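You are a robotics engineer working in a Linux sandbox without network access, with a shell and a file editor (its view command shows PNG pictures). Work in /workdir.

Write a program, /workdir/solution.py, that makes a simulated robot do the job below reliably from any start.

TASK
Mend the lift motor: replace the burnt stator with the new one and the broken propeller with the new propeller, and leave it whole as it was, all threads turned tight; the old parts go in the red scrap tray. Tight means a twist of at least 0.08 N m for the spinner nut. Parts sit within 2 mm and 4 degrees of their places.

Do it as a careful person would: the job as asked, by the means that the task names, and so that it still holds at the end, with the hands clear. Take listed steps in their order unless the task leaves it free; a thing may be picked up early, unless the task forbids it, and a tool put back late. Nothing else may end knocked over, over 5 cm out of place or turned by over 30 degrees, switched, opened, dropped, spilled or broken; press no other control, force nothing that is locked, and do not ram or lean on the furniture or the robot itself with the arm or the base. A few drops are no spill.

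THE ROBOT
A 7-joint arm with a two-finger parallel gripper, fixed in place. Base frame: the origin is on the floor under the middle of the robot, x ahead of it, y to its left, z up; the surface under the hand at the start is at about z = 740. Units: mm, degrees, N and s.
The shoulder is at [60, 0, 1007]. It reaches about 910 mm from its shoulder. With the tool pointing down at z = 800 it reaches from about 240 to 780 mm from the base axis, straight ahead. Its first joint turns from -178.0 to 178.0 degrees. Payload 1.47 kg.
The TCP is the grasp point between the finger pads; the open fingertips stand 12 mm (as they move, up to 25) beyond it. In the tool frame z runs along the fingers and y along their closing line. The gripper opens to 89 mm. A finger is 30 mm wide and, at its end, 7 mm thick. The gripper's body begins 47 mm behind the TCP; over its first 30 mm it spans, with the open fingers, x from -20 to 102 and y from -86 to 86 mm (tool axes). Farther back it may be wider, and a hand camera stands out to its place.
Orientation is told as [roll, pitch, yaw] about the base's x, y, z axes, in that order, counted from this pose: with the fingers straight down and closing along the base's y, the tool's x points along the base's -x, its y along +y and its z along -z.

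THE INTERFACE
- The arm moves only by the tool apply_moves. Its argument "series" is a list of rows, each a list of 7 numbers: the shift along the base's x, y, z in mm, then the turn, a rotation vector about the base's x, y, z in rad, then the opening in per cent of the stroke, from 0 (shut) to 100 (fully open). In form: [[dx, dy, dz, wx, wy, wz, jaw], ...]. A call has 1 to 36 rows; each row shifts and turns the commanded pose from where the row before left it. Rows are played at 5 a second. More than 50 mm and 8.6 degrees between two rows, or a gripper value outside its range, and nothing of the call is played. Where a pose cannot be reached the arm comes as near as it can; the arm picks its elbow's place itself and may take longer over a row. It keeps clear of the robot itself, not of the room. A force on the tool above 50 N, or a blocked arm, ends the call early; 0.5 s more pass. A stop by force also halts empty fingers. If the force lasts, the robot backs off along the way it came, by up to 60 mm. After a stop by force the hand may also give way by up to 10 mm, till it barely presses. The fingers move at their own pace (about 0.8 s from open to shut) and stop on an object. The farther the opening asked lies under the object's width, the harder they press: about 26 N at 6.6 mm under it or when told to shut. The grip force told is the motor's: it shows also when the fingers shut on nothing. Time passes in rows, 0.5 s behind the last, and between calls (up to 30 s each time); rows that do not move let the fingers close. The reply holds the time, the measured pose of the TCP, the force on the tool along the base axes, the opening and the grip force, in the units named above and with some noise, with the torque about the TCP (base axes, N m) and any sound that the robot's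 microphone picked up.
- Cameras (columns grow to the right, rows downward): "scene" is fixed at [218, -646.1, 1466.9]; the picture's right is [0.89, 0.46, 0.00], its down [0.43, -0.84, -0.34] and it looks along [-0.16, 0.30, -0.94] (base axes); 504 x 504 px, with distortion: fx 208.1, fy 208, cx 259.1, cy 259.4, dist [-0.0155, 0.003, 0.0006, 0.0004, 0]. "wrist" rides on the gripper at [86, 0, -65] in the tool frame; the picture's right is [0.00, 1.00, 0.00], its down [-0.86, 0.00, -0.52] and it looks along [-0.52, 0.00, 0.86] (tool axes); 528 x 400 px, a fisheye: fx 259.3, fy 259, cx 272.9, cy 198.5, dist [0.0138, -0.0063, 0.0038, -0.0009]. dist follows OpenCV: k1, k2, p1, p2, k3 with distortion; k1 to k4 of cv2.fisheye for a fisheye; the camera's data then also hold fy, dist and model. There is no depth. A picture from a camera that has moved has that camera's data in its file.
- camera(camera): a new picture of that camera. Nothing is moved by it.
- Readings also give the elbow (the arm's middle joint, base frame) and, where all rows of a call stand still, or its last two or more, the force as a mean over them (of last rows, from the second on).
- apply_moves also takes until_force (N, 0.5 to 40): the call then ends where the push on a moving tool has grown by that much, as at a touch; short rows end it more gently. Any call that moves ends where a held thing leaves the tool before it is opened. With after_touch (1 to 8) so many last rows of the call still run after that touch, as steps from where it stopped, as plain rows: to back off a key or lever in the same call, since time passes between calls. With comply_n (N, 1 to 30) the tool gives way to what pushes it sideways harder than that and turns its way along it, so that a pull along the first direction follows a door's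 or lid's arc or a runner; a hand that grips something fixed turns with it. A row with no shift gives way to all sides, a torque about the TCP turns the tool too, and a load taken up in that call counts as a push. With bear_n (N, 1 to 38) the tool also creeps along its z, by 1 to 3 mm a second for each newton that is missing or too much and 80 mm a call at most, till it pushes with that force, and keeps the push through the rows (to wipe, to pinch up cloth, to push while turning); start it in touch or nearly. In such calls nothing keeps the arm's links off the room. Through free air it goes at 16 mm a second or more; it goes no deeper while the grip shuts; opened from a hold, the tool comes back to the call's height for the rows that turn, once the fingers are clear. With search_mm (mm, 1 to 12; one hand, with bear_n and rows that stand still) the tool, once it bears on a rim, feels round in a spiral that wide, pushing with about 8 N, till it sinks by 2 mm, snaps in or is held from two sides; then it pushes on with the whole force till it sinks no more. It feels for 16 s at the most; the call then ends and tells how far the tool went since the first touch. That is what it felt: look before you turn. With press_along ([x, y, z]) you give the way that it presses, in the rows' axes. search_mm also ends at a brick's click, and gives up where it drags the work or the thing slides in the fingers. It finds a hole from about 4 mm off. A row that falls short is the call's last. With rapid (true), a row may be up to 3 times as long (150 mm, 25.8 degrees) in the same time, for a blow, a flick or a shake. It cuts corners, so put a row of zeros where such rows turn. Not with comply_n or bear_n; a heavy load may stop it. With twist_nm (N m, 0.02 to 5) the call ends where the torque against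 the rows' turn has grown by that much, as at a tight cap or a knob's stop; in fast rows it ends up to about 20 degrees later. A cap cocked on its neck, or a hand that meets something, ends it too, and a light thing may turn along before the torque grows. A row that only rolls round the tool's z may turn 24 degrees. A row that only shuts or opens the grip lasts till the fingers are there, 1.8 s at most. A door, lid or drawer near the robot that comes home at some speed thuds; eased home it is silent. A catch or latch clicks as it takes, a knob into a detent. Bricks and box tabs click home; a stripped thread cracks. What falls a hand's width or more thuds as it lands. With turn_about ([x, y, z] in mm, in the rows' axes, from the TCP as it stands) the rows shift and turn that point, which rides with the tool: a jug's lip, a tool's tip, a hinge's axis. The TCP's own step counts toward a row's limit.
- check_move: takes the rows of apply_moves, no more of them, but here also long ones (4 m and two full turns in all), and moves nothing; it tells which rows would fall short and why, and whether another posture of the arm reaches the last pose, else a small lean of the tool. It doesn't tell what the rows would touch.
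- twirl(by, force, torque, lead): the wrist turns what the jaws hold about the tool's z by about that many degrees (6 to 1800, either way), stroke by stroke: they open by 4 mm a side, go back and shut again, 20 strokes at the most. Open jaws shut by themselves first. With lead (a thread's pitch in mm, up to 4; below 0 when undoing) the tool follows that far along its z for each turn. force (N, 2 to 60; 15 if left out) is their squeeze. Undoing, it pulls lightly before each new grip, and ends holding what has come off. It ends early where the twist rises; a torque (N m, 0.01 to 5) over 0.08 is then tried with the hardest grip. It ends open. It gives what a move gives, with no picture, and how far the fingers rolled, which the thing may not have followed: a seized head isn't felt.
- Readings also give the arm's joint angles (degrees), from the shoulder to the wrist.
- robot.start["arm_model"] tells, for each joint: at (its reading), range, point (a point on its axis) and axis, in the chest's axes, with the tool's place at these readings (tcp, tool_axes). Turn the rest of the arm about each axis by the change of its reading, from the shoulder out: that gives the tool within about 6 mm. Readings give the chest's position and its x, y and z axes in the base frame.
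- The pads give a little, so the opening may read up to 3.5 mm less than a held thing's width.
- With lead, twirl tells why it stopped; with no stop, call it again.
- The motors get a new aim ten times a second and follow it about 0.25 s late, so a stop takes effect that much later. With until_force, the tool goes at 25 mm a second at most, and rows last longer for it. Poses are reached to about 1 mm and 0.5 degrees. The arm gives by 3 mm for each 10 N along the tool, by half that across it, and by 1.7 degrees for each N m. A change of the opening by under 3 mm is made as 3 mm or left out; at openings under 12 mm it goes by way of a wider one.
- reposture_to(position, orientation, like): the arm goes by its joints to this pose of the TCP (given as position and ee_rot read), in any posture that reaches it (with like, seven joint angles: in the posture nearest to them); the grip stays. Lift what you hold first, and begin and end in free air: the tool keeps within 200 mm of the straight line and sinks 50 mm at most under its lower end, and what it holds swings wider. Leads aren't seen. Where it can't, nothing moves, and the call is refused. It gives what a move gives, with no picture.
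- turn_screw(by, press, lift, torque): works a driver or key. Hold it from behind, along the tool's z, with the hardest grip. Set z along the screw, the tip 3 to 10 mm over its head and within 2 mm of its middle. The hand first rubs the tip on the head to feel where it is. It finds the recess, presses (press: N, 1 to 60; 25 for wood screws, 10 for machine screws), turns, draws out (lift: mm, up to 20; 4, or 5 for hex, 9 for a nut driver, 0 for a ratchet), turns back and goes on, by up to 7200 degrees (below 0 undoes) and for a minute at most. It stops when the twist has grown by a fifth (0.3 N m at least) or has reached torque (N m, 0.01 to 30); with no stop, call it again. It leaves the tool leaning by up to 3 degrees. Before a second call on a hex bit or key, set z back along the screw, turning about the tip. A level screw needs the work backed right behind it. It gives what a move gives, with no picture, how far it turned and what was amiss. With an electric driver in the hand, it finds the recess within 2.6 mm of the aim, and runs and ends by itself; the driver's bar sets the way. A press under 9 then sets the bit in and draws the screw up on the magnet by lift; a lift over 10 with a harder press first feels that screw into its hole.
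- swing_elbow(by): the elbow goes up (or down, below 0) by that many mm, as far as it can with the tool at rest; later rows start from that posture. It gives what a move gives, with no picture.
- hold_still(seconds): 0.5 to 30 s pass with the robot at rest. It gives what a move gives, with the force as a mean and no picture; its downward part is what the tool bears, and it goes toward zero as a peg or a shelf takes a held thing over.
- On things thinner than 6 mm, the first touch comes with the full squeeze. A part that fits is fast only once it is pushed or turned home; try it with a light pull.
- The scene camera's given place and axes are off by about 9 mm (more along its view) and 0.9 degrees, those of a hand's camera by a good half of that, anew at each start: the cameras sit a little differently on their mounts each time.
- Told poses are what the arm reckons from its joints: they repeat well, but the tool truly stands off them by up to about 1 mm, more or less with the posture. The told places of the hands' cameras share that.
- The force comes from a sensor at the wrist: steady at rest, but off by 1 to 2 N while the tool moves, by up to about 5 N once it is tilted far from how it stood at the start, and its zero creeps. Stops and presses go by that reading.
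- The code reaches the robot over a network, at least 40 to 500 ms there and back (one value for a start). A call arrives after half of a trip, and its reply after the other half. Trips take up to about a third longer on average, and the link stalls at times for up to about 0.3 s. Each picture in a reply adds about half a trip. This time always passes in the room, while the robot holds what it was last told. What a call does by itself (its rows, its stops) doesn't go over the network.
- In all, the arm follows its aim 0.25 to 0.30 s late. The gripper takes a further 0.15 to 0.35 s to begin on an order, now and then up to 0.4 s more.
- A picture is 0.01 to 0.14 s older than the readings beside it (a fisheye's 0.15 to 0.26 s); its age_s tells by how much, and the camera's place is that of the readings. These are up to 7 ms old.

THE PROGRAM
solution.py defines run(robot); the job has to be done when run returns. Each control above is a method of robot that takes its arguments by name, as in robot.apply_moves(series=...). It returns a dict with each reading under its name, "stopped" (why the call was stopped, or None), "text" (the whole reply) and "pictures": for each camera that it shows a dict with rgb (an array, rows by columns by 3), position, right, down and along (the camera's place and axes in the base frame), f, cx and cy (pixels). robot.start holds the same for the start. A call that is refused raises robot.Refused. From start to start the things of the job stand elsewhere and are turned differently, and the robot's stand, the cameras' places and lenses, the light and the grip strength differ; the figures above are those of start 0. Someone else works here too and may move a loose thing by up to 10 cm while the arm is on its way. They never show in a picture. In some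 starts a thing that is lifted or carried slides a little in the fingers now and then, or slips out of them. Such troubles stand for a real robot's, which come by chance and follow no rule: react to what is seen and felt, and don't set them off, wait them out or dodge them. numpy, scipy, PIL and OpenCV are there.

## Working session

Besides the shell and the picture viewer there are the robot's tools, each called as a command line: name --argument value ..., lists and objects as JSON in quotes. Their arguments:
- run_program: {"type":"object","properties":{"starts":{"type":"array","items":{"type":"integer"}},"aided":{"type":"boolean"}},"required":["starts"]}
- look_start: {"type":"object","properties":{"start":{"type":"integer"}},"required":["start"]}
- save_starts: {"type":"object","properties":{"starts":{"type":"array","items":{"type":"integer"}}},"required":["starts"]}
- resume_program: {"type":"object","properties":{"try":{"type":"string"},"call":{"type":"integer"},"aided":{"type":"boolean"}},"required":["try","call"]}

Start 0 reads:
time_s: 0.0
position: [-29.2, -520.1, 1059.3]
ee_rot: [0.0, 0.0, 0.0]
contact_force: [0.0, 0.0, 0.0]
ft_torque: [0.0, 0.0, 0.0]
finger_gap: 88.8
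grasp_force: 0.1
joint angles: [-99.1, 9.8, -0.7, 89.8, 0.1, 80.4, 80.2]
elbow: [43.0, -99.8, 1287.3]
chest position: [0.1, 0.0, 1006.9]
chest axes: [[1.0, -0.0002, 0.0], [0.0002, 1.0, 0.0], [0.0, 0.0, 1.0]]
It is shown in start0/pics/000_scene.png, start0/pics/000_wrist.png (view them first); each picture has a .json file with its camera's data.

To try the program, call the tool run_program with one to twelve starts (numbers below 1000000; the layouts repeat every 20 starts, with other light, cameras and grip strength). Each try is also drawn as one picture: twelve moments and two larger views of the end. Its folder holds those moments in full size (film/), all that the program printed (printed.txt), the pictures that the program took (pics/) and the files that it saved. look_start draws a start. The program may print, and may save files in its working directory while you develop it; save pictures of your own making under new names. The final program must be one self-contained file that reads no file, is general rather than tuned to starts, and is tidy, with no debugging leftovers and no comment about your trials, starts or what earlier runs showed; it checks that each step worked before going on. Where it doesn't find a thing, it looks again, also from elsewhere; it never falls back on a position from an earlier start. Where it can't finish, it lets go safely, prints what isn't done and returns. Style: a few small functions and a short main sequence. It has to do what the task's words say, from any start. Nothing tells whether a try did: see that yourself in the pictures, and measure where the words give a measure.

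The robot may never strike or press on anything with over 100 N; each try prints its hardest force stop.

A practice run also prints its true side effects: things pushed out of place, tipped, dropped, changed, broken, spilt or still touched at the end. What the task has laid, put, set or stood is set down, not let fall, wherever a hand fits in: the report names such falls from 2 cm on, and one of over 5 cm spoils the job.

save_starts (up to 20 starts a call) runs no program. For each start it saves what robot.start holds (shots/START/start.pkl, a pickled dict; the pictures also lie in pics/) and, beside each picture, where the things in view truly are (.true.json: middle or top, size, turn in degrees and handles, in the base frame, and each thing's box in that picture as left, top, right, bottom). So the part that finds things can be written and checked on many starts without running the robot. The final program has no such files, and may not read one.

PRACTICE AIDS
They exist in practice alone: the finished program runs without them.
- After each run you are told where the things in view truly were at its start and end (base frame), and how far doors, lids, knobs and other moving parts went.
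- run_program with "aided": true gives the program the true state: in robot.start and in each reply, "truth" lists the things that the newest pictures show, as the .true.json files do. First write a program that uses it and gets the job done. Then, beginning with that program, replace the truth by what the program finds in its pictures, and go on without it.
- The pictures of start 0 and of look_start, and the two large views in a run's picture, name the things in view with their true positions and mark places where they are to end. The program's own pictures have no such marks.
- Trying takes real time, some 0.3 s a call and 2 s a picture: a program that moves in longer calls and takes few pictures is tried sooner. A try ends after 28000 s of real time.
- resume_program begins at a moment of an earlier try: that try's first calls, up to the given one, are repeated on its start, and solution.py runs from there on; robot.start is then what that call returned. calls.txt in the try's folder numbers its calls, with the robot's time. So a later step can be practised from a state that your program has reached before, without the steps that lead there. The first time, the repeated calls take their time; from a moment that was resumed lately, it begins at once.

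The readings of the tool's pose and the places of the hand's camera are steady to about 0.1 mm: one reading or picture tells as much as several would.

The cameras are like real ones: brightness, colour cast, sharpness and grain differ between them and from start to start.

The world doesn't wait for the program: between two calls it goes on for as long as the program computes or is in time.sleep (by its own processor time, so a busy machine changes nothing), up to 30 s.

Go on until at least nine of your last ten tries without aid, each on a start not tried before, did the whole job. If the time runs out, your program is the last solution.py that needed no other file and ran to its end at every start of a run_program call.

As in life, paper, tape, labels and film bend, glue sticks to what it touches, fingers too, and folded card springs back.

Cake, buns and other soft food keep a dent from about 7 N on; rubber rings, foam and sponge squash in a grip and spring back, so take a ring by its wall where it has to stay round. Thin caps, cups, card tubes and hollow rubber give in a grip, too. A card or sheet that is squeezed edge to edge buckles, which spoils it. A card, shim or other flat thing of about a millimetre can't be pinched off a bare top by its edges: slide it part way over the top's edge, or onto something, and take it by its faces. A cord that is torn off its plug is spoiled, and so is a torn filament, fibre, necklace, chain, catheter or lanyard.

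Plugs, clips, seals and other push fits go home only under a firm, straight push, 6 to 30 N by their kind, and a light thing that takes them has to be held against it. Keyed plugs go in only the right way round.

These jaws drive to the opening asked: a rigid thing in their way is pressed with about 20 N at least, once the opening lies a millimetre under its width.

```bash
cd /workdir; ls -laR . | head -50; cat start0/pics/*.json; nproc; free -g; python3 -c "import cv2, scipy, numpy; print(cv2.__version__, scipy.__version__, numpy.__version__)"; pip list 2>/dev/null
```

```text
.:
total 16
drwxr-xr-x  4 agent agent 4096 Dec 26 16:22 .
drwxr-xr-x 22 root  root  4096 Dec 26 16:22 ..
drwxr-xr-x  2 agent agent 4096 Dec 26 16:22 pics
drwxr-xr-x  3 agent agent 4096 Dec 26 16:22 start0

./pics:
total 8
drwxr-xr-x 2 agent agent 4096 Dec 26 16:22 .
drwxr-xr-x 4 agent agent 4096 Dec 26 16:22 ..

./start0:
total 12
drwxr-xr-x 3 agent agent 4096 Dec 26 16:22 .
drwxr-xr-x 4 agent agent 4096 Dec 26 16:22 ..
drwxr-xr-x 2 agent agent 4096 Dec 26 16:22 pics

./start0/pics:
total 728
drwxr-xr-x 2 agent agent   4096 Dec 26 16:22 .
drwxr-xr-x 3 agent agent   4096 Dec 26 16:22 ..
-rw-r--r-- 1 agent agent    272 Jan  1  1970 000_scene.json
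-rw-r--r-- 1 agent agent 401952 Jan  1  1970 000_scene.png
-rw-r--r-- 1 agent agent    269 Jan  1  1970 000_wrist.json
-rw-r--r-- 1 agent agent 322241 Jan  1  1970 000_wrist.png
{"position": [218.0, -646.1, 1466.9], "right": [0.8883, 0.4592, 0.0], "down": [0.4322, -0.836, -0.3381], "along": [-0.1552, 0.3003, -0.9411], "f": 208.1, "cx": 259.1, "cy": 259.4, "fy": 208.0, "dist": [-0.0155, 0.003, 0.0006, 0.0004, 0], "model": "radial", "age_s": 0.035}{"position": [-115.1, -520.5, 1123.6], "right": [-0.0005, 1.0, 0.001], "down": [0.8561, -0.0, 0.5169], "along": [0.5169, 0.0011, -0.8561], "f": 259.3, "cx": 272.9, "cy": 198.5, "fy": 259.0, "dist": [0.0138, -0.0063, 0.0038, -0.0009], "model": "fisheye", "age_s": 0.187}2
               total        used        free      shared  buff/cache   available
Mem:               3           0           3           0           0           3
Swap:              0           0           0
4.12.0 1.16.1 2.3.5
```

View /workdir/start0/pics/000_scene.png

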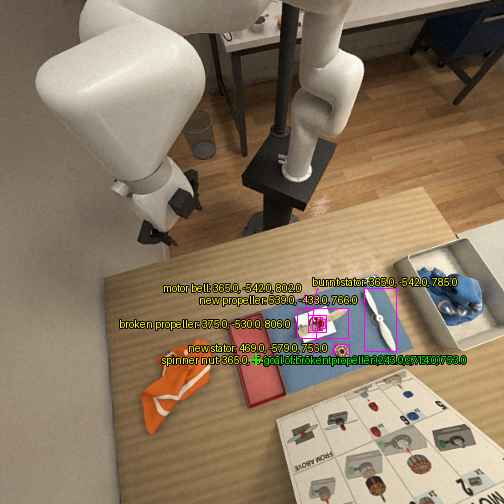

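View /workdir/start0/pics/000_wrist.png

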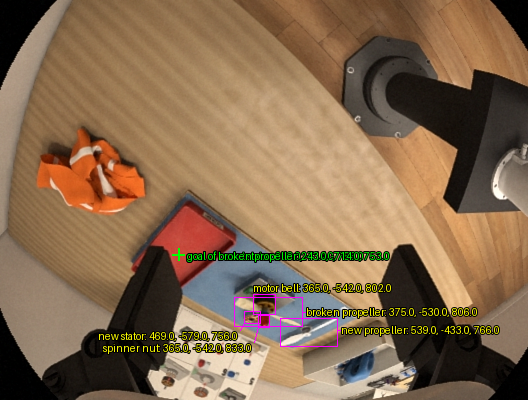

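save_starts --starts '[0,1,2,3,4,5,6,7,8,9,10,11,12,13,14,15,16,17,18,19]'

```text
shots/0: start.pkl, pics/000_scene.true.json, pics/000_wrist.true.json
shots/1: start.pkl, pics/000_scene.true.json, pics/000_wrist.true.json
shots/2: start.pkl, pics/000_scene.true.json, pics/000_wrist.true.json
shots/3: start.pkl, pics/000_scene.true.json, pics/000_wrist.true.json
shots/4: start.pkl, pics/000_scene.true.json, pics/000_wrist.true.json
shots/5: start.pkl, pics/000_scene.true.json, pics/000_wrist.true.json
shots/6: start.pkl, pics/000_scene.true.json, pics/000_wrist.true.json
shots/7: start.pkl, pics/000_scene.true.json, pics/000_wrist.true.json
shots/8: start.pkl, pics/000_scene.true.json, pics/000_wrist.true.json
shots/9: start.pkl, pics/000_scene.true.json, pics/000_wrist.true.json
shots/10: start.pkl, pics/000_scene.true.json, pics/000_wrist.true.json
shots/11: start.pkl, pics/000_scene.true.json, pics/000_wrist.true.json
shots/12: start.pkl, pics/000_scene.true.json, pics/000_wrist.true.json
shots/13: start.pkl, pics/000_scene.true.json, pics/000_wrist.true.json
shots/14: start.pkl, pics/000_scene.true.json, pics/000_wrist.true.json
shots/15: start.pkl, pics/000_scene.true.json, pics/000_wrist.true.json
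shots/16: start.pkl, pics/000_scene.true.json, pics/000_wrist.true.json
shots/17: start.pkl, pics/000_scene.true.json, pics/000_wrist.true.json
shots/18: start.pkl, pics/000_scene.true.json, pics/000_wrist.true.json
shots/19: start.pkl, pics/000_scene.true.json, pics/000_wrist.true.json
```

look_start --start 1

```text
time_s: 0.0
position: [437.5, -151.0, 1100.8]
ee_rot: [0.0, -0.1, -0.1]
contact_force: [0.0, 0.0, 0.0]
ft_torque: [0.0, 0.0, 0.0]
finger_gap: 88.9
grasp_force: 0.0
joint angles: [-45.5, -14.7, 20.1, 109.3, 5.1, 84.5, 153.6]
elbow: [54.0, 31.9, 1303.0]
chest position: [-0.1, 0.0, 1007.0]
chest axes: [[1.0, -0.0002, 0.0], [0.0002, 1.0, 0.0], [0.0, 0.0, 1.0]]
pictures: runs/002_start1/pics/000_scene.png, runs/002_start1/pics/000_wrist.png
```

```bash
cd /workdir; cat shots/0/pics/000_scene.true.json; echo; cat shots/0/pics/000_wrist.true.json; echo; python3 -c "
import pickle
d=pickle.load(open('shots/0/start.pkl','rb'))
for k,v in d.items():
    if k!='pictures': print(k, v)
for k,v in d['pictures'].items(): print(k, {a:(b if a!='rgb' else b.shape) for a,b in v.items()})
"
```

```text
{"time_s": 0.0, "things": [{"name": "new stator", "centre": [469.0, -579.0, 756.0], "size": [40.0, 40.0, 14.0], "yaw": -46.0, "tilt": 0, "foot_top_z": [749.0, 763.0], "box": [334, 344, 349, 358]}, {"name": "new propeller", "centre": [539.0, -433.0, 766.0], "size": [202.0, 24.0, 11.0], "yaw": 135.0, "tilt": 0, "foot_top_z": [761.0, 772.0], "box": [364, 288, 396, 351]}, {"name": "motor bell", "centre": [365.0, -542.0, 802.0], "size": [48.0, 48.0, 52.0], "yaw": -135.0, "tilt": 0, "foot_top_z": [776.0, 828.0], "box": [308, 315, 326, 332]}, {"name": "spinner nut", "centre": [365.0, -542.0, 833.0], "size": [21.0, 21.0, 25.0], "yaw": -135.0, "tilt": 0, "foot_top_z": [820.0, 845.0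], "box": [317, 319, 325, 328]}, {"name": "burnt stator", "centre": [365.0, -542.0, 785.0], "size": [40.0, 40.0, 14.0], "yaw": -135.0, "tilt": 0, "foot_top_z": [778.0, 792.0], "box": [312, 317, 322, 330]}, {"name": "broken propeller", "centre": [375.0, -530.0, 806.0], "size": [172.0, 24.0, 11.0], "yaw": -127.0, "tilt": 0, "foot_top_z": [801.0, 812.0], "box": [297, 308, 348, 338]}, {"name": "lift scrap", "top": [243.0, -714.0, 753.0], "size": [109.0, 239.0], "yaw": -135.0}]}
{"time_s": 0.0, "things": [{"name": "new stator", "centre": [469.0, -579.0, 756.0], "size": [40.0, 40.0, 14.0], "yaw": -46.0, "tilt": 0, "foot_top_z": [749.0, 763.0], "box": [244, 311, 260, 323]}, {"name": "new propeller", "centre": [539.0, -433.0, 766.0], "size": [202.0, 24.0, 11.0], "yaw": 135.0, "tilt": 0, "foot_top_z": [761.0, 772.0], "box": [280, 318, 337, 346]}, {"name": "motor bell", "centre": [365.0, -542.0, 802.0], "size": [48.0, 48.0, 52.0], "yaw": -135.0, "tilt": 0, "foot_top_z": [776.0, 828.0], "box": [253, 294, 275, 314]}, {"name": "spinner nut", "centre": [365.0, -542.0, 833.0], "size": [21.0, 21.0, 25.0], "yaw": -135.0, "tilt": 0, "foot_top_z": [820.0, 845.0], "box": [258, 315, 269, 327]}, {"name": "burnt stator", "centre": [365.0, -542.0, 785.0], "size": [40.0, 40.0, 14.0], "yaw": -135.0, "tilt": 0, "foot_top_z": [778.0, 792.0]}, {"name": "broken propeller", "centre": [375.0, -530.0, 806.0], "size": [172.0, 24.0, 11.0], "yaw": -127.0, "tilt": 0, "foot_top_z": [801.0, 812.0], "box": [234, 297, 302, 326]}, {"name": "lift scrap", "top": [243.0, -714.0, 753.0], "size": [109.0, 239.0], "yaw": -135.0}]}
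stopped None
text time_s: 0.0
position: [-29.2, -520.1, 1059.3]
ee_rot: [0.0, 0.0, 0.0]
contact_force: [0.0, 0.0, 0.0]
ft_torque: [0.0, 0.0, 0.0]
finger_gap: 88.8
grasp_force: 0.1
joint angles: [-99.1, 9.8, -0.7, 89.8, 0.1, 80.4, 80.2]
elbow: [43.0, -99.8, 1287.3]
chest position: [0.1, 0.0, 1006.9]
chest axes: [[1.0, -0.0002, 0.0], [0.0002, 1.0, 0.0], [0.0, 0.0, 1.0]]
time_s 0.0
position [-29.2, -520.1, 1059.3]
ee_rot [0.0, 0.0, 0.0]
contact_force [0.0, 0.0, 0.0]
ft_torque [0.0, 0.0, 0.0]
finger_gap 88.8
grasp_force 0.1
joint angles [-99.1, 9.8, -0.7, 89.8, 0.1, 80.4, 80.2]
elbow [43.0, -99.8, 1287.3]
chest position [0.1, 0.0, 1006.9]
chest axes [[1.0, -0.0002, 0.0], [0.0002, 1.0, 0.0], [0.0, 0.0, 1.0]]
arm_model {'at': [-99.08, 9.77, -0.68, 89.84, 0.06, 80.43, 80.21], 'range': [[-175.0, 175.0], [-116.0, 118.0], [-175.0, 175.0], [-3.0, 181.0], [-175.0, 175.0], [-95.0, 178.0], [-175.0, 175.0]], 'point': [[60.0, 0.0, 0.0], [60.0, 0.0, 0.0], [52.2, -49.1, 288.8], [43.4, -100.1, 279.8], [-16.0, -445.6, 299.1], [-16.0, -445.6, 299.1], [-29.0, -520.5, 202.0]], 'axis': [[0.0, 0.0, 1.0], [0.9875, -0.1578, 0.0], [-0.0268, -0.1675, 0.9855], [0.9855, -0.1694, -0.002], [-0.1674, -0.9717, -0.1669], [0.9855, -0.1696, -0.001], [-0.0009, 0.0009, -1.0]], 'slides': [False, False, False, False, False, False, False], 'tcp': [-29.1, -520.3, 52.2], 'tool_axes': [[-1.0, -0.0005, 0.0008], [-0.0005, 1.0, 0.0009], [-0.0009, 0.0009, -1.0]]}
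scene {'position': array([ 218. , -646.1, 1466.9]), 'right': array([0.8883, 0.4592, 0.    ]), 'down': array([ 0.4322, -0.836 , -0.3381]), 'along': array([-0.1552,  0.3003, -0.9411]), 'f': 208.1, 'cx': 259.1, 'cy': 259.4, 'fy': 208.0, 'dist': array([-0.0155,  0.003 ,  0.0006,  0.0004,  0.    ]), 'model': 'radial', 'age_s': 0.035, 'rgb': (504, 504, 3)}
wrist {'position': array([-115.1, -520.5, 1123.6]), 'right': array([-5.e-04,  1.e+00,  1.e-03]), 'down': array([ 0.8561, -0.    ,  0.5169]), 'along': array([ 0.5169,  0.0011, -0.8561]), 'f': 259.3, 'cx': 272.9, 'cy': 198.5, 'fy': 259.0, 'dist': array([ 0.0138, -0.0063,  0.0038, -0.0009]), 'model': 'fisheye', 'age_s': 0.187, 'rgb': (400, 528, 3)}
```

View /workdir/runs/002_start1/pics/000_scene.png

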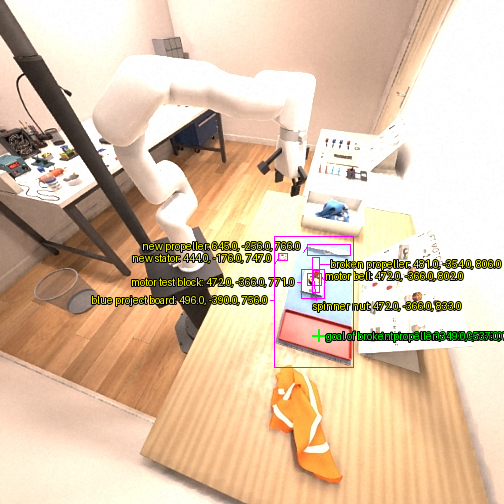

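View /workdir/runs/002_start1/pics/000_wrist.png

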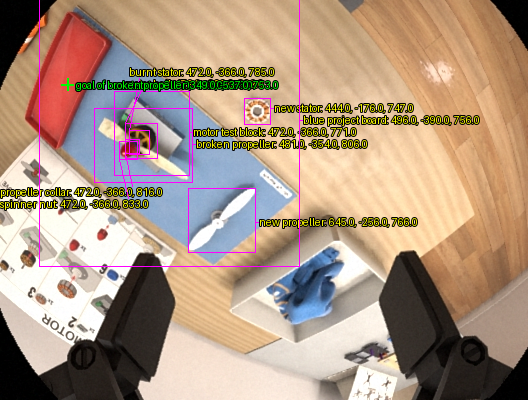

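```bash
cd /workdir; mkdir -p dev view; cat > dev/overview.py <<'E'
import pickle, json, numpy as np, cv2
W=[];S=[]
for i in range(20):
    d=pickle.load(open(f'shots/{i}/start.pkl','rb'))
    th={}
    for c in ('scene','wrist'):
        for t in json.load(open(f'shots/{i}/pics/000_{c}.true.json'))['things']:
            th[t['name']]=t
    print('---',i,d['position'],d['ee_rot'],d['joint angles'],'scene',d['pictures']['scene']['position'], d['pictures']['scene']['rgb'].shape, d['pictures']['scene']['f'], d['pictures']['wrist']['rgb'].shape, d['pictures']['wrist']['f'], d['arm_model']['point'][0], d['chest position'])
    for n,t in sorted(th.items()):
        print('   ',n,t.get('centre',t.get('top')),t['size'],t['yaw'],t.get('tilt'),t.get('foot_top_z'), t.get('handles',''))
    W.append(d['pictures']['wrist']['rgb']);S.append(d['pictures']['scene']['rgb'])
def sheet(L,n,name,sz):
    L=[cv2.resize(x,sz) for x in L]
    rows=[np.hstack(L[i:i+n]) for i in range(0,len(L),n)]
    cv2.imwrite(name,np.vstack(rows)[:,:,::-1])
sheet(W,4,'view/wrists.png',(480,364));sheet(S,5,'view/scenes.png',(400,400))
E
python3 dev/overview.py
```

```text
--- 0 [-29.2, -520.1, 1059.3] [0.0, 0.0, 0.0] [-99.1, 9.8, -0.7, 89.8, 0.1, 80.4, 80.2] scene [ 218.  -646.1 1466.9] (504, 504, 3) 208.1 (400, 528, 3) 259.3 [60.0, 0.0, 0.0] [0.1, 0.0, 1006.9]
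    broken propeller [375.0, -530.0, 806.0] [172.0, 24.0, 11.0] -127.0 0 [801.0, 812.0] 
    burnt stator [365.0, -542.0, 785.0] [40.0, 40.0, 14.0] -135.0 0 [778.0, 792.0] 
    lift scrap [243.0, -714.0, 753.0] [109.0, 239.0] -135.0 None None 
    motor bell [365.0, -542.0, 802.0] [48.0, 48.0, 52.0] -135.0 0 [776.0, 828.0] 
    new propeller [539.0, -433.0, 766.0] [202.0, 24.0, 11.0] 135.0 0 [761.0, 772.0] 
    new stator [469.0, -579.0, 756.0] [40.0, 40.0, 14.0] -46.0 0 [749.0, 763.0] 
    spinner nut [365.0, -542.0, 833.0] [21.0, 21.0, 25.0] -135.0 0 [820.0, 845.0] 
--- 1 [437.5, -151.0, 1100.8] [0.0, -0.1, -0.1] [-45.5, -14.7, 20.1, 109.3, 5.1, 84.5, 153.6] scene [  53.8 -643.  1469.1] (504, 504, 3) 201.1 (400, 528, 3) 259.3 [60.0, 0.0, 0.0] [-0.1, 0.0, 1007.0]
    blue project board [496.0, -390.0, 756.0] [550.0, 260.0, 33.0] -135.0 0 [740.0, 773.0] 
    broken propeller [481.0, -354.0, 806.0] [172.0, 24.0, 11.0] -127.0 0 [801.0, 812.0] 
    burnt stator [472.0, -366.0, 785.0] [40.0, 40.0, 14.0] -135.0 0 [778.0, 792.0] 
    lift scrap [349.0, -537.0, 753.0] [109.0, 239.0] -135.0 None None 
    motor bell [472.0, -366.0, 802.0] [48.0, 48.0, 52.0] -135.0 0 [776.0, 828.0] 
    motor test block [472.0, -366.0, 771.0] [110.0, 84.0, 44.0] -135.0 0 [749.0, 793.0] 
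    new propeller [645.0, -256.0, 766.0] [202.0, 24.0, 11.0] 135.0 0 [761.0, 772.0] 
    new stator [444.0, -176.0, 747.0] [40.0, 40.0, 14.0] 34.0 0 [740.0, 754.0] 
    propeller collar [472.0, -366.0, 816.0] [22.0, 22.0, 8.0] -135.0 0 [812.0, 820.0] 
    spinner nut [472.0, -366.0, 833.0] [21.0, 21.0, 25.0] -135.0 0 [820.0, 845.0] 
--- 2 [36.8, -369.8, 1006.2] [0.0, 0.0, 0.0] [-94.0, -20.5, 0.4, 130.9, 0.1, 69.5, 86.3] scene [ 397.2 -496.8 1466.9] (504, 504, 3) 271.9 (400, 528, 3) 259.3 [60.0, 0.0, 0.0] [-0.0, 0.0, 1007.0]
    broken propeller [445.0, -530.0, 806.0] [172.0, 24.0, 11.0] -127.0 0 [801.0, 812.0] 
    burnt stator [436.0, -542.0, 785.0] [40.0, 40.0, 14.0] -135.0 0 [778.0, 792.0] 
    lift scrap [314.0, -714.0, 753.0] [109.0, 239.0] -135.0 None None 
    motor bell [436.0, -542.0, 802.0] [48.0, 48.0, 52.0] -135.0 0 [776.0, 828.0] 
    new propeller [609.0, -433.0, 766.0] [202.0, 24.0, 11.0] 135.0 0 [761.0, 772.0] 
    new stator [415.0, -418.0, 753.0] [40.0, 40.0, 14.0] -131.0 19 [739.0, 767.0] 
    propeller collar [436.0, -542.0, 816.0] [22.0, 22.0, 8.0] -135.0 0 [812.0, 820.0] 
    spinner nut [436.0, -542.0, 833.0] [21.0, 21.0, 25.0] -135.0 0 [820.0, 845.0] 
--- 3 [434.2, -152.5, 1078.5] [0.0, 0.1, 0.0] [-36.9, -14.9, 12.7, 113.6, 3.3, 80.9, 154.8] scene [  52.3  487.7 1476.4] (504, 504, 3) 237.7 (400, 528, 3) 259.3 [60.0, 0.0, 0.0] [-0.1, -0.1, 1006.9]Traceback (most recent call last):
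  File "/workdir/dev/overview.py", line 11, in <module>
    print('   ',n,t.get('centre',t.get('top')),t['size'],t['yaw'],t.get('tilt'),t.get('foot_top_z'), t.get('handles',''))
                                               ~^^^^^^^^
KeyError: 'size'
```

```bash
cd /workdir; sed -i "s/t\['size'\],t\['yaw'\]/t.get('size'),t.get('yaw')/" dev/overview.py; python3 dev/overview.py | tail -n +27
```

```text
    propeller collar [436.0, -542.0, 816.0] [22.0, 22.0, 8.0] -135.0 0 [812.0, 820.0] 
    spinner nut [436.0, -542.0, 833.0] [21.0, 21.0, 25.0] -135.0 0 [820.0, 845.0] 
--- 3 [434.2, -152.5, 1078.5] [0.0, 0.1, 0.0] [-36.9, -14.9, 12.7, 113.6, 3.3, 80.9, 154.8] scene [  52.3  487.7 1476.4] (504, 504, 3) 237.7 (400, 528, 3) 259.3 [60.0, 0.0, 0.0] [-0.1, -0.1, 1006.9]
    blue club t-shirt [755.0, -224.0, 779.0] None None None None 
    broken propeller [410.0, -495.0, 806.0] [172.0, 24.0, 11.0] -127.0 0 [801.0, 812.0] 
    burnt stator [401.0, -507.0, 785.0] [40.0, 40.0, 14.0] -135.0 0 [778.0, 792.0] 
    lift scrap [278.0, -679.0, 753.0] [109.0, 239.0] -135.0 None None 
    motor bell [401.0, -507.0, 802.0] [48.0, 48.0, 52.0] -135.0 0 [776.0, 828.0] 
    new propeller [574.0, -398.0, 766.0] [202.0, 24.0, 11.0] 135.0 0 [761.0, 772.0] 
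    new stator [668.0, -381.0, 754.0] [40.0, 40.0, 14.0] -16.0 24 [737.0, 772.0] 
    propeller collar [401.0, -507.0, 816.0] [22.0, 22.0, 8.0] -135.0 0 [812.0, 820.0] 
    spinner nut [401.0, -507.0, 833.0] [21.0, 21.0, 25.0] -135.0 0 [820.0, 845.0] 
--- 4 [340.0, -349.3, 1074.6] [0.0, 0.0, 0.0] [-51.3, -6.1, 0.0, 106.0, 0.0, 80.1, 128.7] scene [  57.7  641.3 1473.6] (504, 504, 3) 208.8 (400, 528, 3) 259.3 [60.0, 0.0, 0.0] [-0.0, -0.0, 1007.0]
    broken propeller [590.0, -10.0, 806.0] [172.0, 24.0, 11.0] -82.0 0 [801.0, 812.0] 
    landing pad [607.0, -463.0, 764.0] None None None None 
    lift scrap [627.0, -233.0, 753.0] [109.0, 239.0] -90.0 None None 
    motor bell [592.0, -25.0, 802.0] [48.0, 48.0, 52.0] -90.0 0 [776.0, 828.0] 
    new propeller [637.0, 175.0, 766.0] [202.0, 24.0, 11.0] -180.0 0 [761.0, 772.0] 
    new stator [702.0, 112.0, 756.0] [40.0, 40.0, 14.0] -50.0 0 [749.0, 763.0] 
    propeller collar [592.0, -25.0, 816.0] [22.0, 22.0, 8.0] -90.0 0 [812.0, 820.0] 
    red scrap tray [627.0, -233.0, 761.0] [115.0, 245.0, 24.0] -90.0 0 [749.0, 773.0] 
    spinner nut [592.0, -25.0, 833.0] [21.0, 21.0, 25.0] -90.0 0 [820.0, 845.0] 
--- 5 [189.3, -323.9, 1063.3] [0.0, -0.1, 0.0] [-67.7, -25.4, -0.4, 125.6, -0.1, 79.8, 111.9] scene [ 401.7  488.2 1314.4] (504, 504, 3) 214.2 (400, 528, 3) 259.3 [60.0, 0.0, 0.0] [0.0, 0.1, 1007.0]
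    broken propeller [481.0, -495.0, 806.0] [172.0, 24.0, 11.0] -127.0 0 [801.0, 812.0] 
    lift scrap [349.0, -679.0, 753.0] [109.0, 239.0] -135.0 None None 
    motor bell [472.0, -507.0, 802.0] [48.0, 48.0, 52.0] -135.0 0 [776.0, 828.0] 
    new propeller [645.0, -398.0, 766.0] [202.0, 24.0, 11.0] 135.0 0 [761.0, 772.0] 
    new stator [408.0, -334.0, 747.0] [40.0, 40.0, 14.0] -80.0 0 [740.0, 754.0] 
    propeller collar [472.0, -507.0, 816.0] [22.0, 22.0, 8.0] -135.0 0 [812.0, 820.0] 
    spinner nut [472.0, -507.0, 833.0] [21.0, 21.0, 25.0] -135.0 0 [820.0, 845.0] 
--- 6 [251.2, -346.3, 1090.9] [0.1, -0.1, 0.0] [-61.2, -15.9, 0.0, 113.1, 0.1, 82.9, 118.8] scene [  58.  -645.6 1310. ] (504, 504, 3) 266.4 (400, 528, 3) 259.3 [60.0, 0.0, 0.0] [-0.1, 0.1, 1007.1]
    blue project board [461.0, -426.0, 756.0] [550.0, 260.0, 33.0] -135.0 0 [740.0, 773.0] 
    broken propeller [445.0, -389.0, 806.0] [172.0, 24.0, 11.0] -127.0 0 [801.0, 812.0] 
    burnt stator [436.0, -401.0, 785.0] [40.0, 40.0, 14.0] -135.0 0 [778.0, 792.0] 
    lift scrap [314.0, -573.0, 753.0] [109.0, 239.0] -135.0 None None 
    motor bell [436.0, -401.0, 802.0] [48.0, 48.0, 52.0] -135.0 0 [776.0, 828.0] 
    motor test block [436.0, -401.0, 771.0] [110.0, 84.0, 44.0] -135.0 0 [749.0, 793.0] 
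    new propeller [610.0, -291.0, 766.0] [202.0, 24.0, 11.0] 135.0 0 [761.0, 772.0] 
    new stator [611.0, -386.0, 756.0] [40.0, 40.0, 14.0] -90.0 0 [749.0, 763.0] 
    propeller collar [436.0, -401.0, 816.0] [22.0, 22.0, 8.0] -135.0 0 [812.0, 820.0] 
    red scrap tray [314.0, -573.0, 761.0] [115.0, 245.0, 24.0] -135.0 0 [749.0, 773.0] 
    spinner nut [436.0, -401.0, 833.0] [21.0, 21.0, 25.0] -135.0 0 [820.0, 845.0] 
--- 7 [271.3, -272.6, 1017.4] [0.1, 0.0, -0.1] [-51.7, -25.9, -0.5, 133.4, -0.1, 72.5, 128.0] scene [ 400.4 -497.8 1466.4] (504, 504, 3) 251.6 (400, 528, 3) 259.3 [60.0, 0.0, 0.0] [0.1, -0.0, 1007.2]
    blue project board [426.0, -461.0, 756.0] [550.0, 260.0, 33.0] -135.0 0 [740.0, 773.0] 
    broken propeller [410.0, -424.0, 806.0] [172.0, 24.0, 11.0] -127.0 0 [801.0, 812.0] 
    burnt stator [401.0, -436.0, 785.0] [40.0, 40.0, 14.0] -135.0 0 [778.0, 792.0] 
    lift scrap [279.0, -608.0, 753.0] [109.0, 239.0] -135.0 None None 
    motor bell [401.0, -436.0, 802.0] [48.0, 48.0, 52.0] -135.0 0 [776.0, 828.0] 
    motor test block [401.0, -436.0, 771.0] [110.0, 84.0, 44.0] -135.0 0 [749.0, 793.0] 
    new propeller [574.0, -327.0, 766.0] [202.0, 24.0, 11.0] 135.0 0 [761.0, 772.0] 
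    new stator [646.0, -315.0, 756.0] [40.0, 40.0, 14.0] -31.0 0 [749.0, 763.0] 
    propeller collar [401.0, -436.0, 816.0] [22.0, 22.0, 8.0] -135.0 0 [812.0, 820.0] 
    red scrap tray [279.0, -608.0, 761.0] [115.0, 245.0, 24.0] -135.0 0 [749.0, 773.0] 
    spinner nut [401.0, -436.0, 833.0] [21.0, 21.0, 25.0] -135.0 0 [820.0, 845.0] 
--- 8 [85.4, -477.8, 1037.8] [0.0, 0.0, 0.0] [-86.5, -0.2, -0.5, 105.5, 0.0, 74.7, 93.0] scene [ 396.7  641.  1470.6] (504, 504, 3) 230.6 (400, 528, 3) 259.3 [60.0, 0.0, 0.0] [-0.0, -0.1, 1006.9]
    broken propeller [551.0, -424.0, 806.0] [172.0, 24.0, 11.0] -127.0 0 [801.0, 812.0] 
    landing pad [243.0, -757.0, 764.0] None None None None 
    lift scrap [420.0, -608.0, 753.0] [109.0, 239.0] -135.0 None None 
    motor bell [542.0, -436.0, 802.0] [48.0, 48.0, 52.0] -135.0 0 [776.0, 828.0] 
    new propeller [716.0, -327.0, 766.0] [202.0, 24.0, 11.0] 135.0 0 [761.0, 772.0] 
    new stator [503.0, -347.0, 756.0] [40.0, 40.0, 14.0] -9.0 0 [749.0, 763.0] 
    spinner nut [542.0, -436.0, 833.0] [21.0, 21.0, 25.0] -135.0 0 [820.0, 845.0] 
--- 9 [143.8, -394.2, 1017.2] [0.1, -0.2, 0.0] [-78.0, -14.3, -0.1, 123.6, 0.2, 70.8, 101.9] scene [ 396.9 -498.  1466.8] (504, 504, 3) 202.0 (400, 528, 3) 259.3 [60.0, 0.0, 0.0] [-0.2, -0.0, 1006.8]
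    blue project board [461.0, -426.0, 756.0] [550.0, 260.0, 33.0] -135.0 0 [740.0, 773.0] 
    broken propeller [445.0, -389.0, 806.0] [172.0, 24.0, 11.0] -127.0 0 [801.0, 812.0] 
    burnt stator [436.0, -401.0, 785.0] [40.0, 40.0, 14.0] -135.0 0 [778.0, 792.0] 
    landing pad [137.0, -722.0, 764.0] None None None None 
    lift scrap [314.0, -573.0, 753.0] [109.0, 239.0] -135.0 None None 
    motor bell [436.0, -401.0, 802.0] [48.0, 48.0, 52.0] -135.0 0 [776.0, 828.0] 
    motor test block [436.0, -401.0, 771.0] [110.0, 84.0, 44.0] -135.0 0 [749.0, 793.0] 
    new propeller [609.0, -291.0, 766.0] [202.0, 24.0, 11.0] 135.0 0 [761.0, 772.0] 
    new stator [573.0, -430.0, 756.0] [40.0, 40.0, 14.0] 70.0 0 [749.0, 763.0] 
    propeller collar [436.0, -401.0, 816.0] [22.0, 22.0, 8.0] -135.0 0 [812.0, 820.0] 
    red scrap tray [314.0, -573.0, 761.0] [115.0, 245.0, 24.0] -135.0 0 [749.0, 773.0] 
    spinner nut [436.0, -401.0, 833.0] [21.0, 21.0, 25.0] -135.0 0 [820.0, 845.0] 
--- 10 [53.8, -464.7, 1005.6] [0.0, 0.0, 0.0] [-90.6, -2.3, -0.1, 113.1, 0.0, 69.1, 89.2] scene [ 398.2 -644.8 1467.5] (504, 504, 3) 266.2 (400, 528, 3) 259.3 [60.0, 0.0, 0.0] [0.1, -0.1, 1007.1]
    broken propeller [410.0, -566.0, 806.0] [172.0, 24.0, 11.0] -127.0 0 [801.0, 812.0] 
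    burnt stator [401.0, -578.0, 785.0] [40.0, 40.0, 14.0] -135.0 0 [778.0, 792.0] 
    lift scrap [278.0, -750.0, 753.0] [109.0, 239.0] -135.0 None None 
    motor bell [401.0, -578.0, 802.0] [48.0, 48.0, 52.0] -135.0 0 [776.0, 828.0] 
    motor test block [401.0, -578.0, 771.0] [110.0, 84.0, 44.0] -135.0 0 [749.0, 793.0] 
    new propeller [574.0, -468.0, 766.0] [202.0, 24.0, 11.0] 135.0 0 [761.0, 772.0] 
    new stator [387.0, -473.0, 756.0] [40.0, 40.0, 14.0] 126.0 0 [749.0, 763.0] 
    propeller collar [401.0, -578.0, 816.0] [22.0, 22.0, 8.0] -135.0 0 [812.0, 820.0] 
    red scrap tray [278.0, -750.0, 761.0] [115.0, 245.0, 24.0] -135.0 0 [749.0, 773.0] 
    spinner nut [401.0, -578.0, 833.0] [21.0, 21.0, 25.0] -135.0 0 [820.0, 845.0] 
--- 11 [215.4, -484.8, 1061.6] [0.0, 0.0, 0.0] [-71.7, 5.9, -0.6, 94.4, 0.0, 79.8, 107.7] scene [ 399.2 -647.  1466.6] (504, 504, 3) 222.3 (400, 528, 3) 259.3 [60.0, 0.0, 0.0] [-0.0, 0.1, 1007.0]
    blue project board [461.0, -496.0, 756.0] [550.0, 260.0, 33.0] -135.0 0 [740.0, 773.0] 
    broken propeller [445.0, -460.0, 806.0] [172.0, 24.0, 11.0] -127.0 0 [801.0, 812.0] 
    burnt stator [436.0, -472.0, 785.0] [40.0, 40.0, 14.0] -135.0 0 [778.0, 792.0] 
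    landing pad [137.0, -793.0, 764.0] None None None None 
    lift scrap [314.0, -644.0, 753.0] [109.0, 239.0] -135.0 None None 
    motor bell [436.0, -472.0, 802.0] [48.0, 48.0, 52.0] -135.0 0 [776.0, 828.0] 
    motor test block [436.0, -472.0, 771.0] [110.0, 84.0, 44.0] -135.0 0 [749.0, 793.0] 
    new propeller [609.0, -362.0, 766.0] [202.0, 24.0, 11.0] 135.0 0 [761.0, 772.0] 
    new stator [642.0, -281.0, 754.0] [40.0, 40.0, 14.0] -1.0 21 [737.0, 770.0] 
    propeller collar [436.0, -472.0, 816.0] [22.0, 22.0, 8.0] -135.0 0 [812.0, 820.0] 
    red scrap tray [314.0, -644.0, 761.0] [115.0, 245.0, 24.0] -135.0 0 [749.0, 773.0] 
    spinner nut [436.0, -472.0, 833.0] [21.0, 21.0, 25.0] -135.0 0 [820.0, 845.0] 
--- 12 [206.7, -489.7, 1073.0] [0.0, 0.0, 0.1] [-73.0, 6.4, -0.4, 91.9, 0.1, 81.7, 106.5] scene [ 399.2  487.7 1315.6] (504, 504, 3) 220.3 (400, 528, 3) 259.3 [60.0, 0.0, 0.0] [0.1, -0.1, 1006.9]
    blue project board [461.0, -496.0, 756.0] [550.0, 260.0, 33.0] -135.0 0 [740.0, 773.0] 
    broken propeller [445.0, -460.0, 806.0] [172.0, 24.0, 11.0] -127.0 0 [801.0, 812.0] 
    landing pad [137.0, -793.0, 764.0] None None None None 
    lift scrap [314.0, -644.0, 753.0] [109.0, 239.0] -135.0 None None 
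    motor bell [436.0, -472.0, 802.0] [48.0, 48.0, 52.0] -135.0 0 [776.0, 828.0] 
    motor test block [436.0, -472.0, 771.0] [110.0, 84.0, 44.0] -135.0 0 [749.0, 793.0] 
    new propeller [609.0, -362.0, 766.0] [202.0, 24.0, 11.0] 135.0 0 [761.0, 772.0] 
    new stator [542.0, -526.0, 756.0] [40.0, 40.0, 14.0] 119.0 0 [749.0, 763.0] 
    red scrap tray [314.0, -644.0, 761.0] [115.0, 245.0, 24.0] -135.0 0 [749.0, 773.0] 
    spinner nut [436.0, -472.0, 833.0] [21.0, 21.0, 25.0] -135.0 0 [820.0, 845.0] 
--- 13 [335.9, -237.6, 1004.6] [0.0, 0.0, 0.0] [-44.9, -21.8, 3.6, 132.2, 1.4, 69.5, 138.0] scene [  57.8 -495.8 1309.7] (504, 504, 3) 236.1 (400, 528, 3) 259.3 [60.0, 0.0, 0.0] [-0.1, -0.0, 1006.9]
    blue project board [567.0, -461.0, 756.0] [550.0, 260.0, 33.0] -135.0 0 [740.0, 773.0] 
    broken propeller [551.0, -424.0, 806.0] [172.0, 24.0, 11.0] -127.0 0 [801.0, 812.0] 
    lift scrap [420.0, -608.0, 753.0] [109.0, 239.0] -135.0 None None 
    motor bell [542.0, -436.0, 802.0] [48.0, 48.0, 52.0] -135.0 0 [776.0, 828.0] 
    motor test block [542.0, -436.0, 771.0] [110.0, 84.0, 44.0] -135.0 0 [749.0, 793.0] 
    new propeller [716.0, -327.0, 766.0] [202.0, 24.0, 11.0] 135.0 0 [761.0, 772.0] 
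    new stator [572.0, -296.0, 756.0] [40.0, 40.0, 14.0] -16.0 0 [749.0, 763.0] 
    spinner nut [542.0, -436.0, 833.0] [21.0, 21.0, 25.0] -135.0 0 [820.0, 845.0] 
--- 14 [458.4, -63.1, 1097.8] [0.1, 0.1, 0.1] [-96.6, -43.4, 58.1, 107.6, 36.0, 97.4, 138.0] scene [ 228.4 -493.7 1311.7] (504, 504, 3) 224.8 (400, 528, 3) 259.3 [60.0, 0.0, 0.0] [0.1, 0.1, 1007.1]
    blue project board [627.0, -25.0, 756.0] [550.0, 260.0, 33.0] -90.0 0 [740.0, 773.0] 
    broken propeller [590.0, -10.0, 806.0] [172.0, 24.0, 11.0] -82.0 0 [801.0, 812.0] 
    burnt stator [592.0, -25.0, 785.0] [40.0, 40.0, 14.0] -90.0 0 [778.0, 792.0] 
    lift scrap [627.0, -233.0, 753.0] [109.0, 239.0] -90.0 None None 
    motor bell [592.0, -25.0, 802.0] [48.0, 48.0, 52.0] -90.0 0 [776.0, 828.0] 
    motor test block [592.0, -25.0, 771.0] [110.0, 84.0, 44.0] -90.0 0 [749.0, 793.0] 
    new propeller [637.0, 175.0, 766.0] [202.0, 24.0, 11.0] -180.0 0 [761.0, 772.0] 
    new stator [708.0, 238.0, 756.0] [40.0, 40.0, 14.0] 151.0 0 [749.0, 763.0] 
    red scrap tray [627.0, -233.0, 761.0] [115.0, 245.0, 24.0] -90.0 0 [749.0, 773.0] 
    spinner nut [592.0, -25.0, 833.0] [21.0, 21.0, 25.0] -90.0 0 [820.0, 845.0] 
--- 15 [484.7, 25.7, 1035.6] [0.0, 0.0, -0.1] [88.5, -37.8, -65.5, 114.6, -34.1, 84.4, -147.7] scene [  50.2  639.8 1471.2] (504, 504, 3) 200.9 (400, 528, 3) 259.3 [60.0, 0.0, 0.0] [-0.0, 0.1, 1006.9]
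    broken propeller [551.0, -424.0, 806.0] [172.0, 24.0, 11.0] -127.0 0 [801.0, 812.0] 
    burnt stator [542.0, -436.0, 785.0] [40.0, 40.0, 14.0] -135.0 0 [778.0, 792.0] 
    lift scrap [420.0, -608.0, 753.0] [109.0, 239.0] -135.0 None None 
    motor bell [542.0, -436.0, 802.0] [48.0, 48.0, 52.0] -135.0 0 [776.0, 828.0] 
    new propeller [716.0, -327.0, 766.0] [202.0, 24.0, 11.0] 135.0 0 [761.0, 772.0] 
    new stator [481.0, -354.0, 753.0] [40.0, 40.0, 14.0] 82.0 20 [737.0, 770.0] 
    propeller collar [542.0, -436.0, 816.0] [22.0, 22.0, 8.0] -135.0 0 [812.0, 820.0] 
    spinner nut [542.0, -436.0, 833.0] [21.0, 21.0, 25.0] -135.0 0 [820.0, 845.0] 
--- 16 [7.0, -450.3, 1068.0] [-0.1, 0.1, 0.0] [-96.6, -5.2, 0.0, 106.1, -0.1, 78.9, 83.3] scene [ 394.6  488.8 1476.1] (504, 504, 3) 224.5 (400, 528, 3) 259.3 [60.0, 0.0, 0.0] [-0.1, -0.1, 1006.9]
    broken propeller [445.0, -460.0, 806.0] [172.0, 24.0, 11.0] -127.0 0 [801.0, 812.0] 
    lift scrap [314.0, -644.0, 753.0] [109.0, 239.0] -135.0 None None 
    motor bell [436.0, -472.0, 802.0] [48.0, 48.0, 52.0] -135.0 0 [776.0, 828.0] 
    new propeller [609.0, -362.0, 766.0] [202.0, 24.0, 11.0] 135.0 0 [761.0, 772.0] 
    new stator [600.0, -480.0, 756.0] [40.0, 40.0, 14.0] 137.0 0 [749.0, 763.0] 
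    spinner nut [436.0, -472.0, 833.0] [21.0, 21.0, 25.0] -135.0 0 [820.0, 845.0] 
--- 17 [324.7, -236.0, 1002.8] [0.0, 0.0, 0.0] [-43.4, -23.7, 1.5, 134.1, 0.6, 69.5, 137.8] scene [ 400.3  488.4 1473.6] (504, 504, 3) 238.4 (400, 528, 3) 259.3 [60.0, 0.0, 0.0] [-0.0, 0.1, 1007.1]
    blue project board [496.0, -461.0, 756.0] [550.0, 260.0, 33.0] -135.0 0 [740.0, 773.0] 
    broken propeller [481.0, -424.0, 806.0] [172.0, 24.0, 11.0] -127.0 0 [801.0, 812.0] 
    burnt stator [472.0, -436.0, 785.0] [40.0, 40.0, 14.0] -135.0 0 [778.0, 792.0] 
    lift scrap [349.0, -608.0, 753.0] [109.0, 239.0] -135.0 None None 
    motor bell [472.0, -436.0, 802.0] [48.0, 48.0, 52.0] -135.0 0 [776.0, 828.0] 
    motor test block [472.0, -436.0, 771.0] [110.0, 84.0, 44.0] -135.0 0 [749.0, 793.0] 
    new propeller [645.0, -327.0, 766.0] [202.0, 24.0, 11.0] 135.0 0 [761.0, 772.0] 
    new stator [601.0, -399.0, 756.0] [40.0, 40.0, 14.0] 52.0 0 [749.0, 763.0] 
    propeller collar [472.0, -436.0, 816.0] [22.0, 22.0, 8.0] -135.0 0 [812.0, 820.0] 
    red scrap tray [349.0, -608.0, 761.0] [115.0, 245.0, 24.0] -135.0 0 [749.0, 773.0] 
    spinner nut [472.0, -436.0, 833.0] [21.0, 21.0, 25.0] -135.0 0 [820.0, 845.0] 
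--- 18 [398.0, -236.8, 1090.2] [0.0, -0.1, 0.0] [-39.9, -12.8, 4.3, 110.2, 1.0, 82.5, 144.1] scene [  54.8  488.6 1475.7] (504, 504, 3) 271.1 (400, 528, 3) 259.3 [60.0, 0.0, 0.0] [0.0, 0.1, 1007.1]
    broken propeller [410.0, -495.0, 806.0] [172.0, 24.0, 11.0] -127.0 0 [801.0, 812.0] 
    burnt stator [401.0, -507.0, 785.0] [40.0, 40.0, 14.0] -135.0 0 [778.0, 792.0] 
    lift scrap [278.0, -679.0, 753.0] [109.0, 239.0] -135.0 None None 
    motor bell [401.0, -507.0, 802.0] [48.0, 48.0, 52.0] -135.0 0 [776.0, 828.0] 
    motor test block [401.0, -507.0, 771.0] [110.0, 84.0, 44.0] -135.0 0 [749.0, 793.0] 
    new propeller [574.0, -398.0, 766.0] [202.0, 24.0, 11.0] 135.0 0 [761.0, 772.0] 
    new stator [665.0, -398.0, 756.0] [40.0, 40.0, 14.0] -159.0 0 [749.0, 763.0] 
    propeller collar [401.0, -507.0, 816.0] [22.0, 22.0, 8.0] -135.0 0 [812.0, 820.0] 
    spinner nut [401.0, -507.0, 833.0] [21.0, 21.0, 25.0] -135.0 0 [820.0, 845.0] 
--- 19 [383.6, -259.6, 1086.7] [0.0, 0.0, 0.0] [-36.1, -12.4, -2.3, 110.4, -0.5, 81.9, 141.7] scene [ 222.2 -642.3 1308.9] (504, 504, 3) 179.6 (400, 528, 3) 259.3 [60.0, 0.0, 0.0] [0.1, 0.1, 1006.9]
    broken propeller [445.0, -530.0, 806.0] [172.0, 24.0, 11.0] -127.0 0 [801.0, 812.0] 
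    burnt stator [436.0, -542.0, 785.0] [40.0, 40.0, 14.0] -135.0 0 [778.0, 792.0] 
    lift scrap [314.0, -714.0, 753.0] [109.0, 239.0] -135.0 None None 
    motor bell [436.0, -542.0, 802.0] [48.0, 48.0, 52.0] -135.0 0 [776.0, 828.0] 
    motor test block [436.0, -542.0, 771.0] [110.0, 84.0, 44.0] -135.0 0 [749.0, 793.0] 
    new propeller [609.0, -433.0, 766.0] [202.0, 24.0, 11.0] 135.0 0 [761.0, 772.0] 
    new stator [558.0, -496.0, 756.0] [40.0, 40.0, 14.0] -77.0 0 [749.0, 763.0] 
    propeller collar [436.0, -542.0, 816.0] [22.0, 22.0, 8.0] -135.0 0 [812.0, 820.0] 
    spinner nut [436.0, -542.0, 833.0] [21.0, 21.0, 25.0] -135.0 0 [820.0, 845.0] 
```

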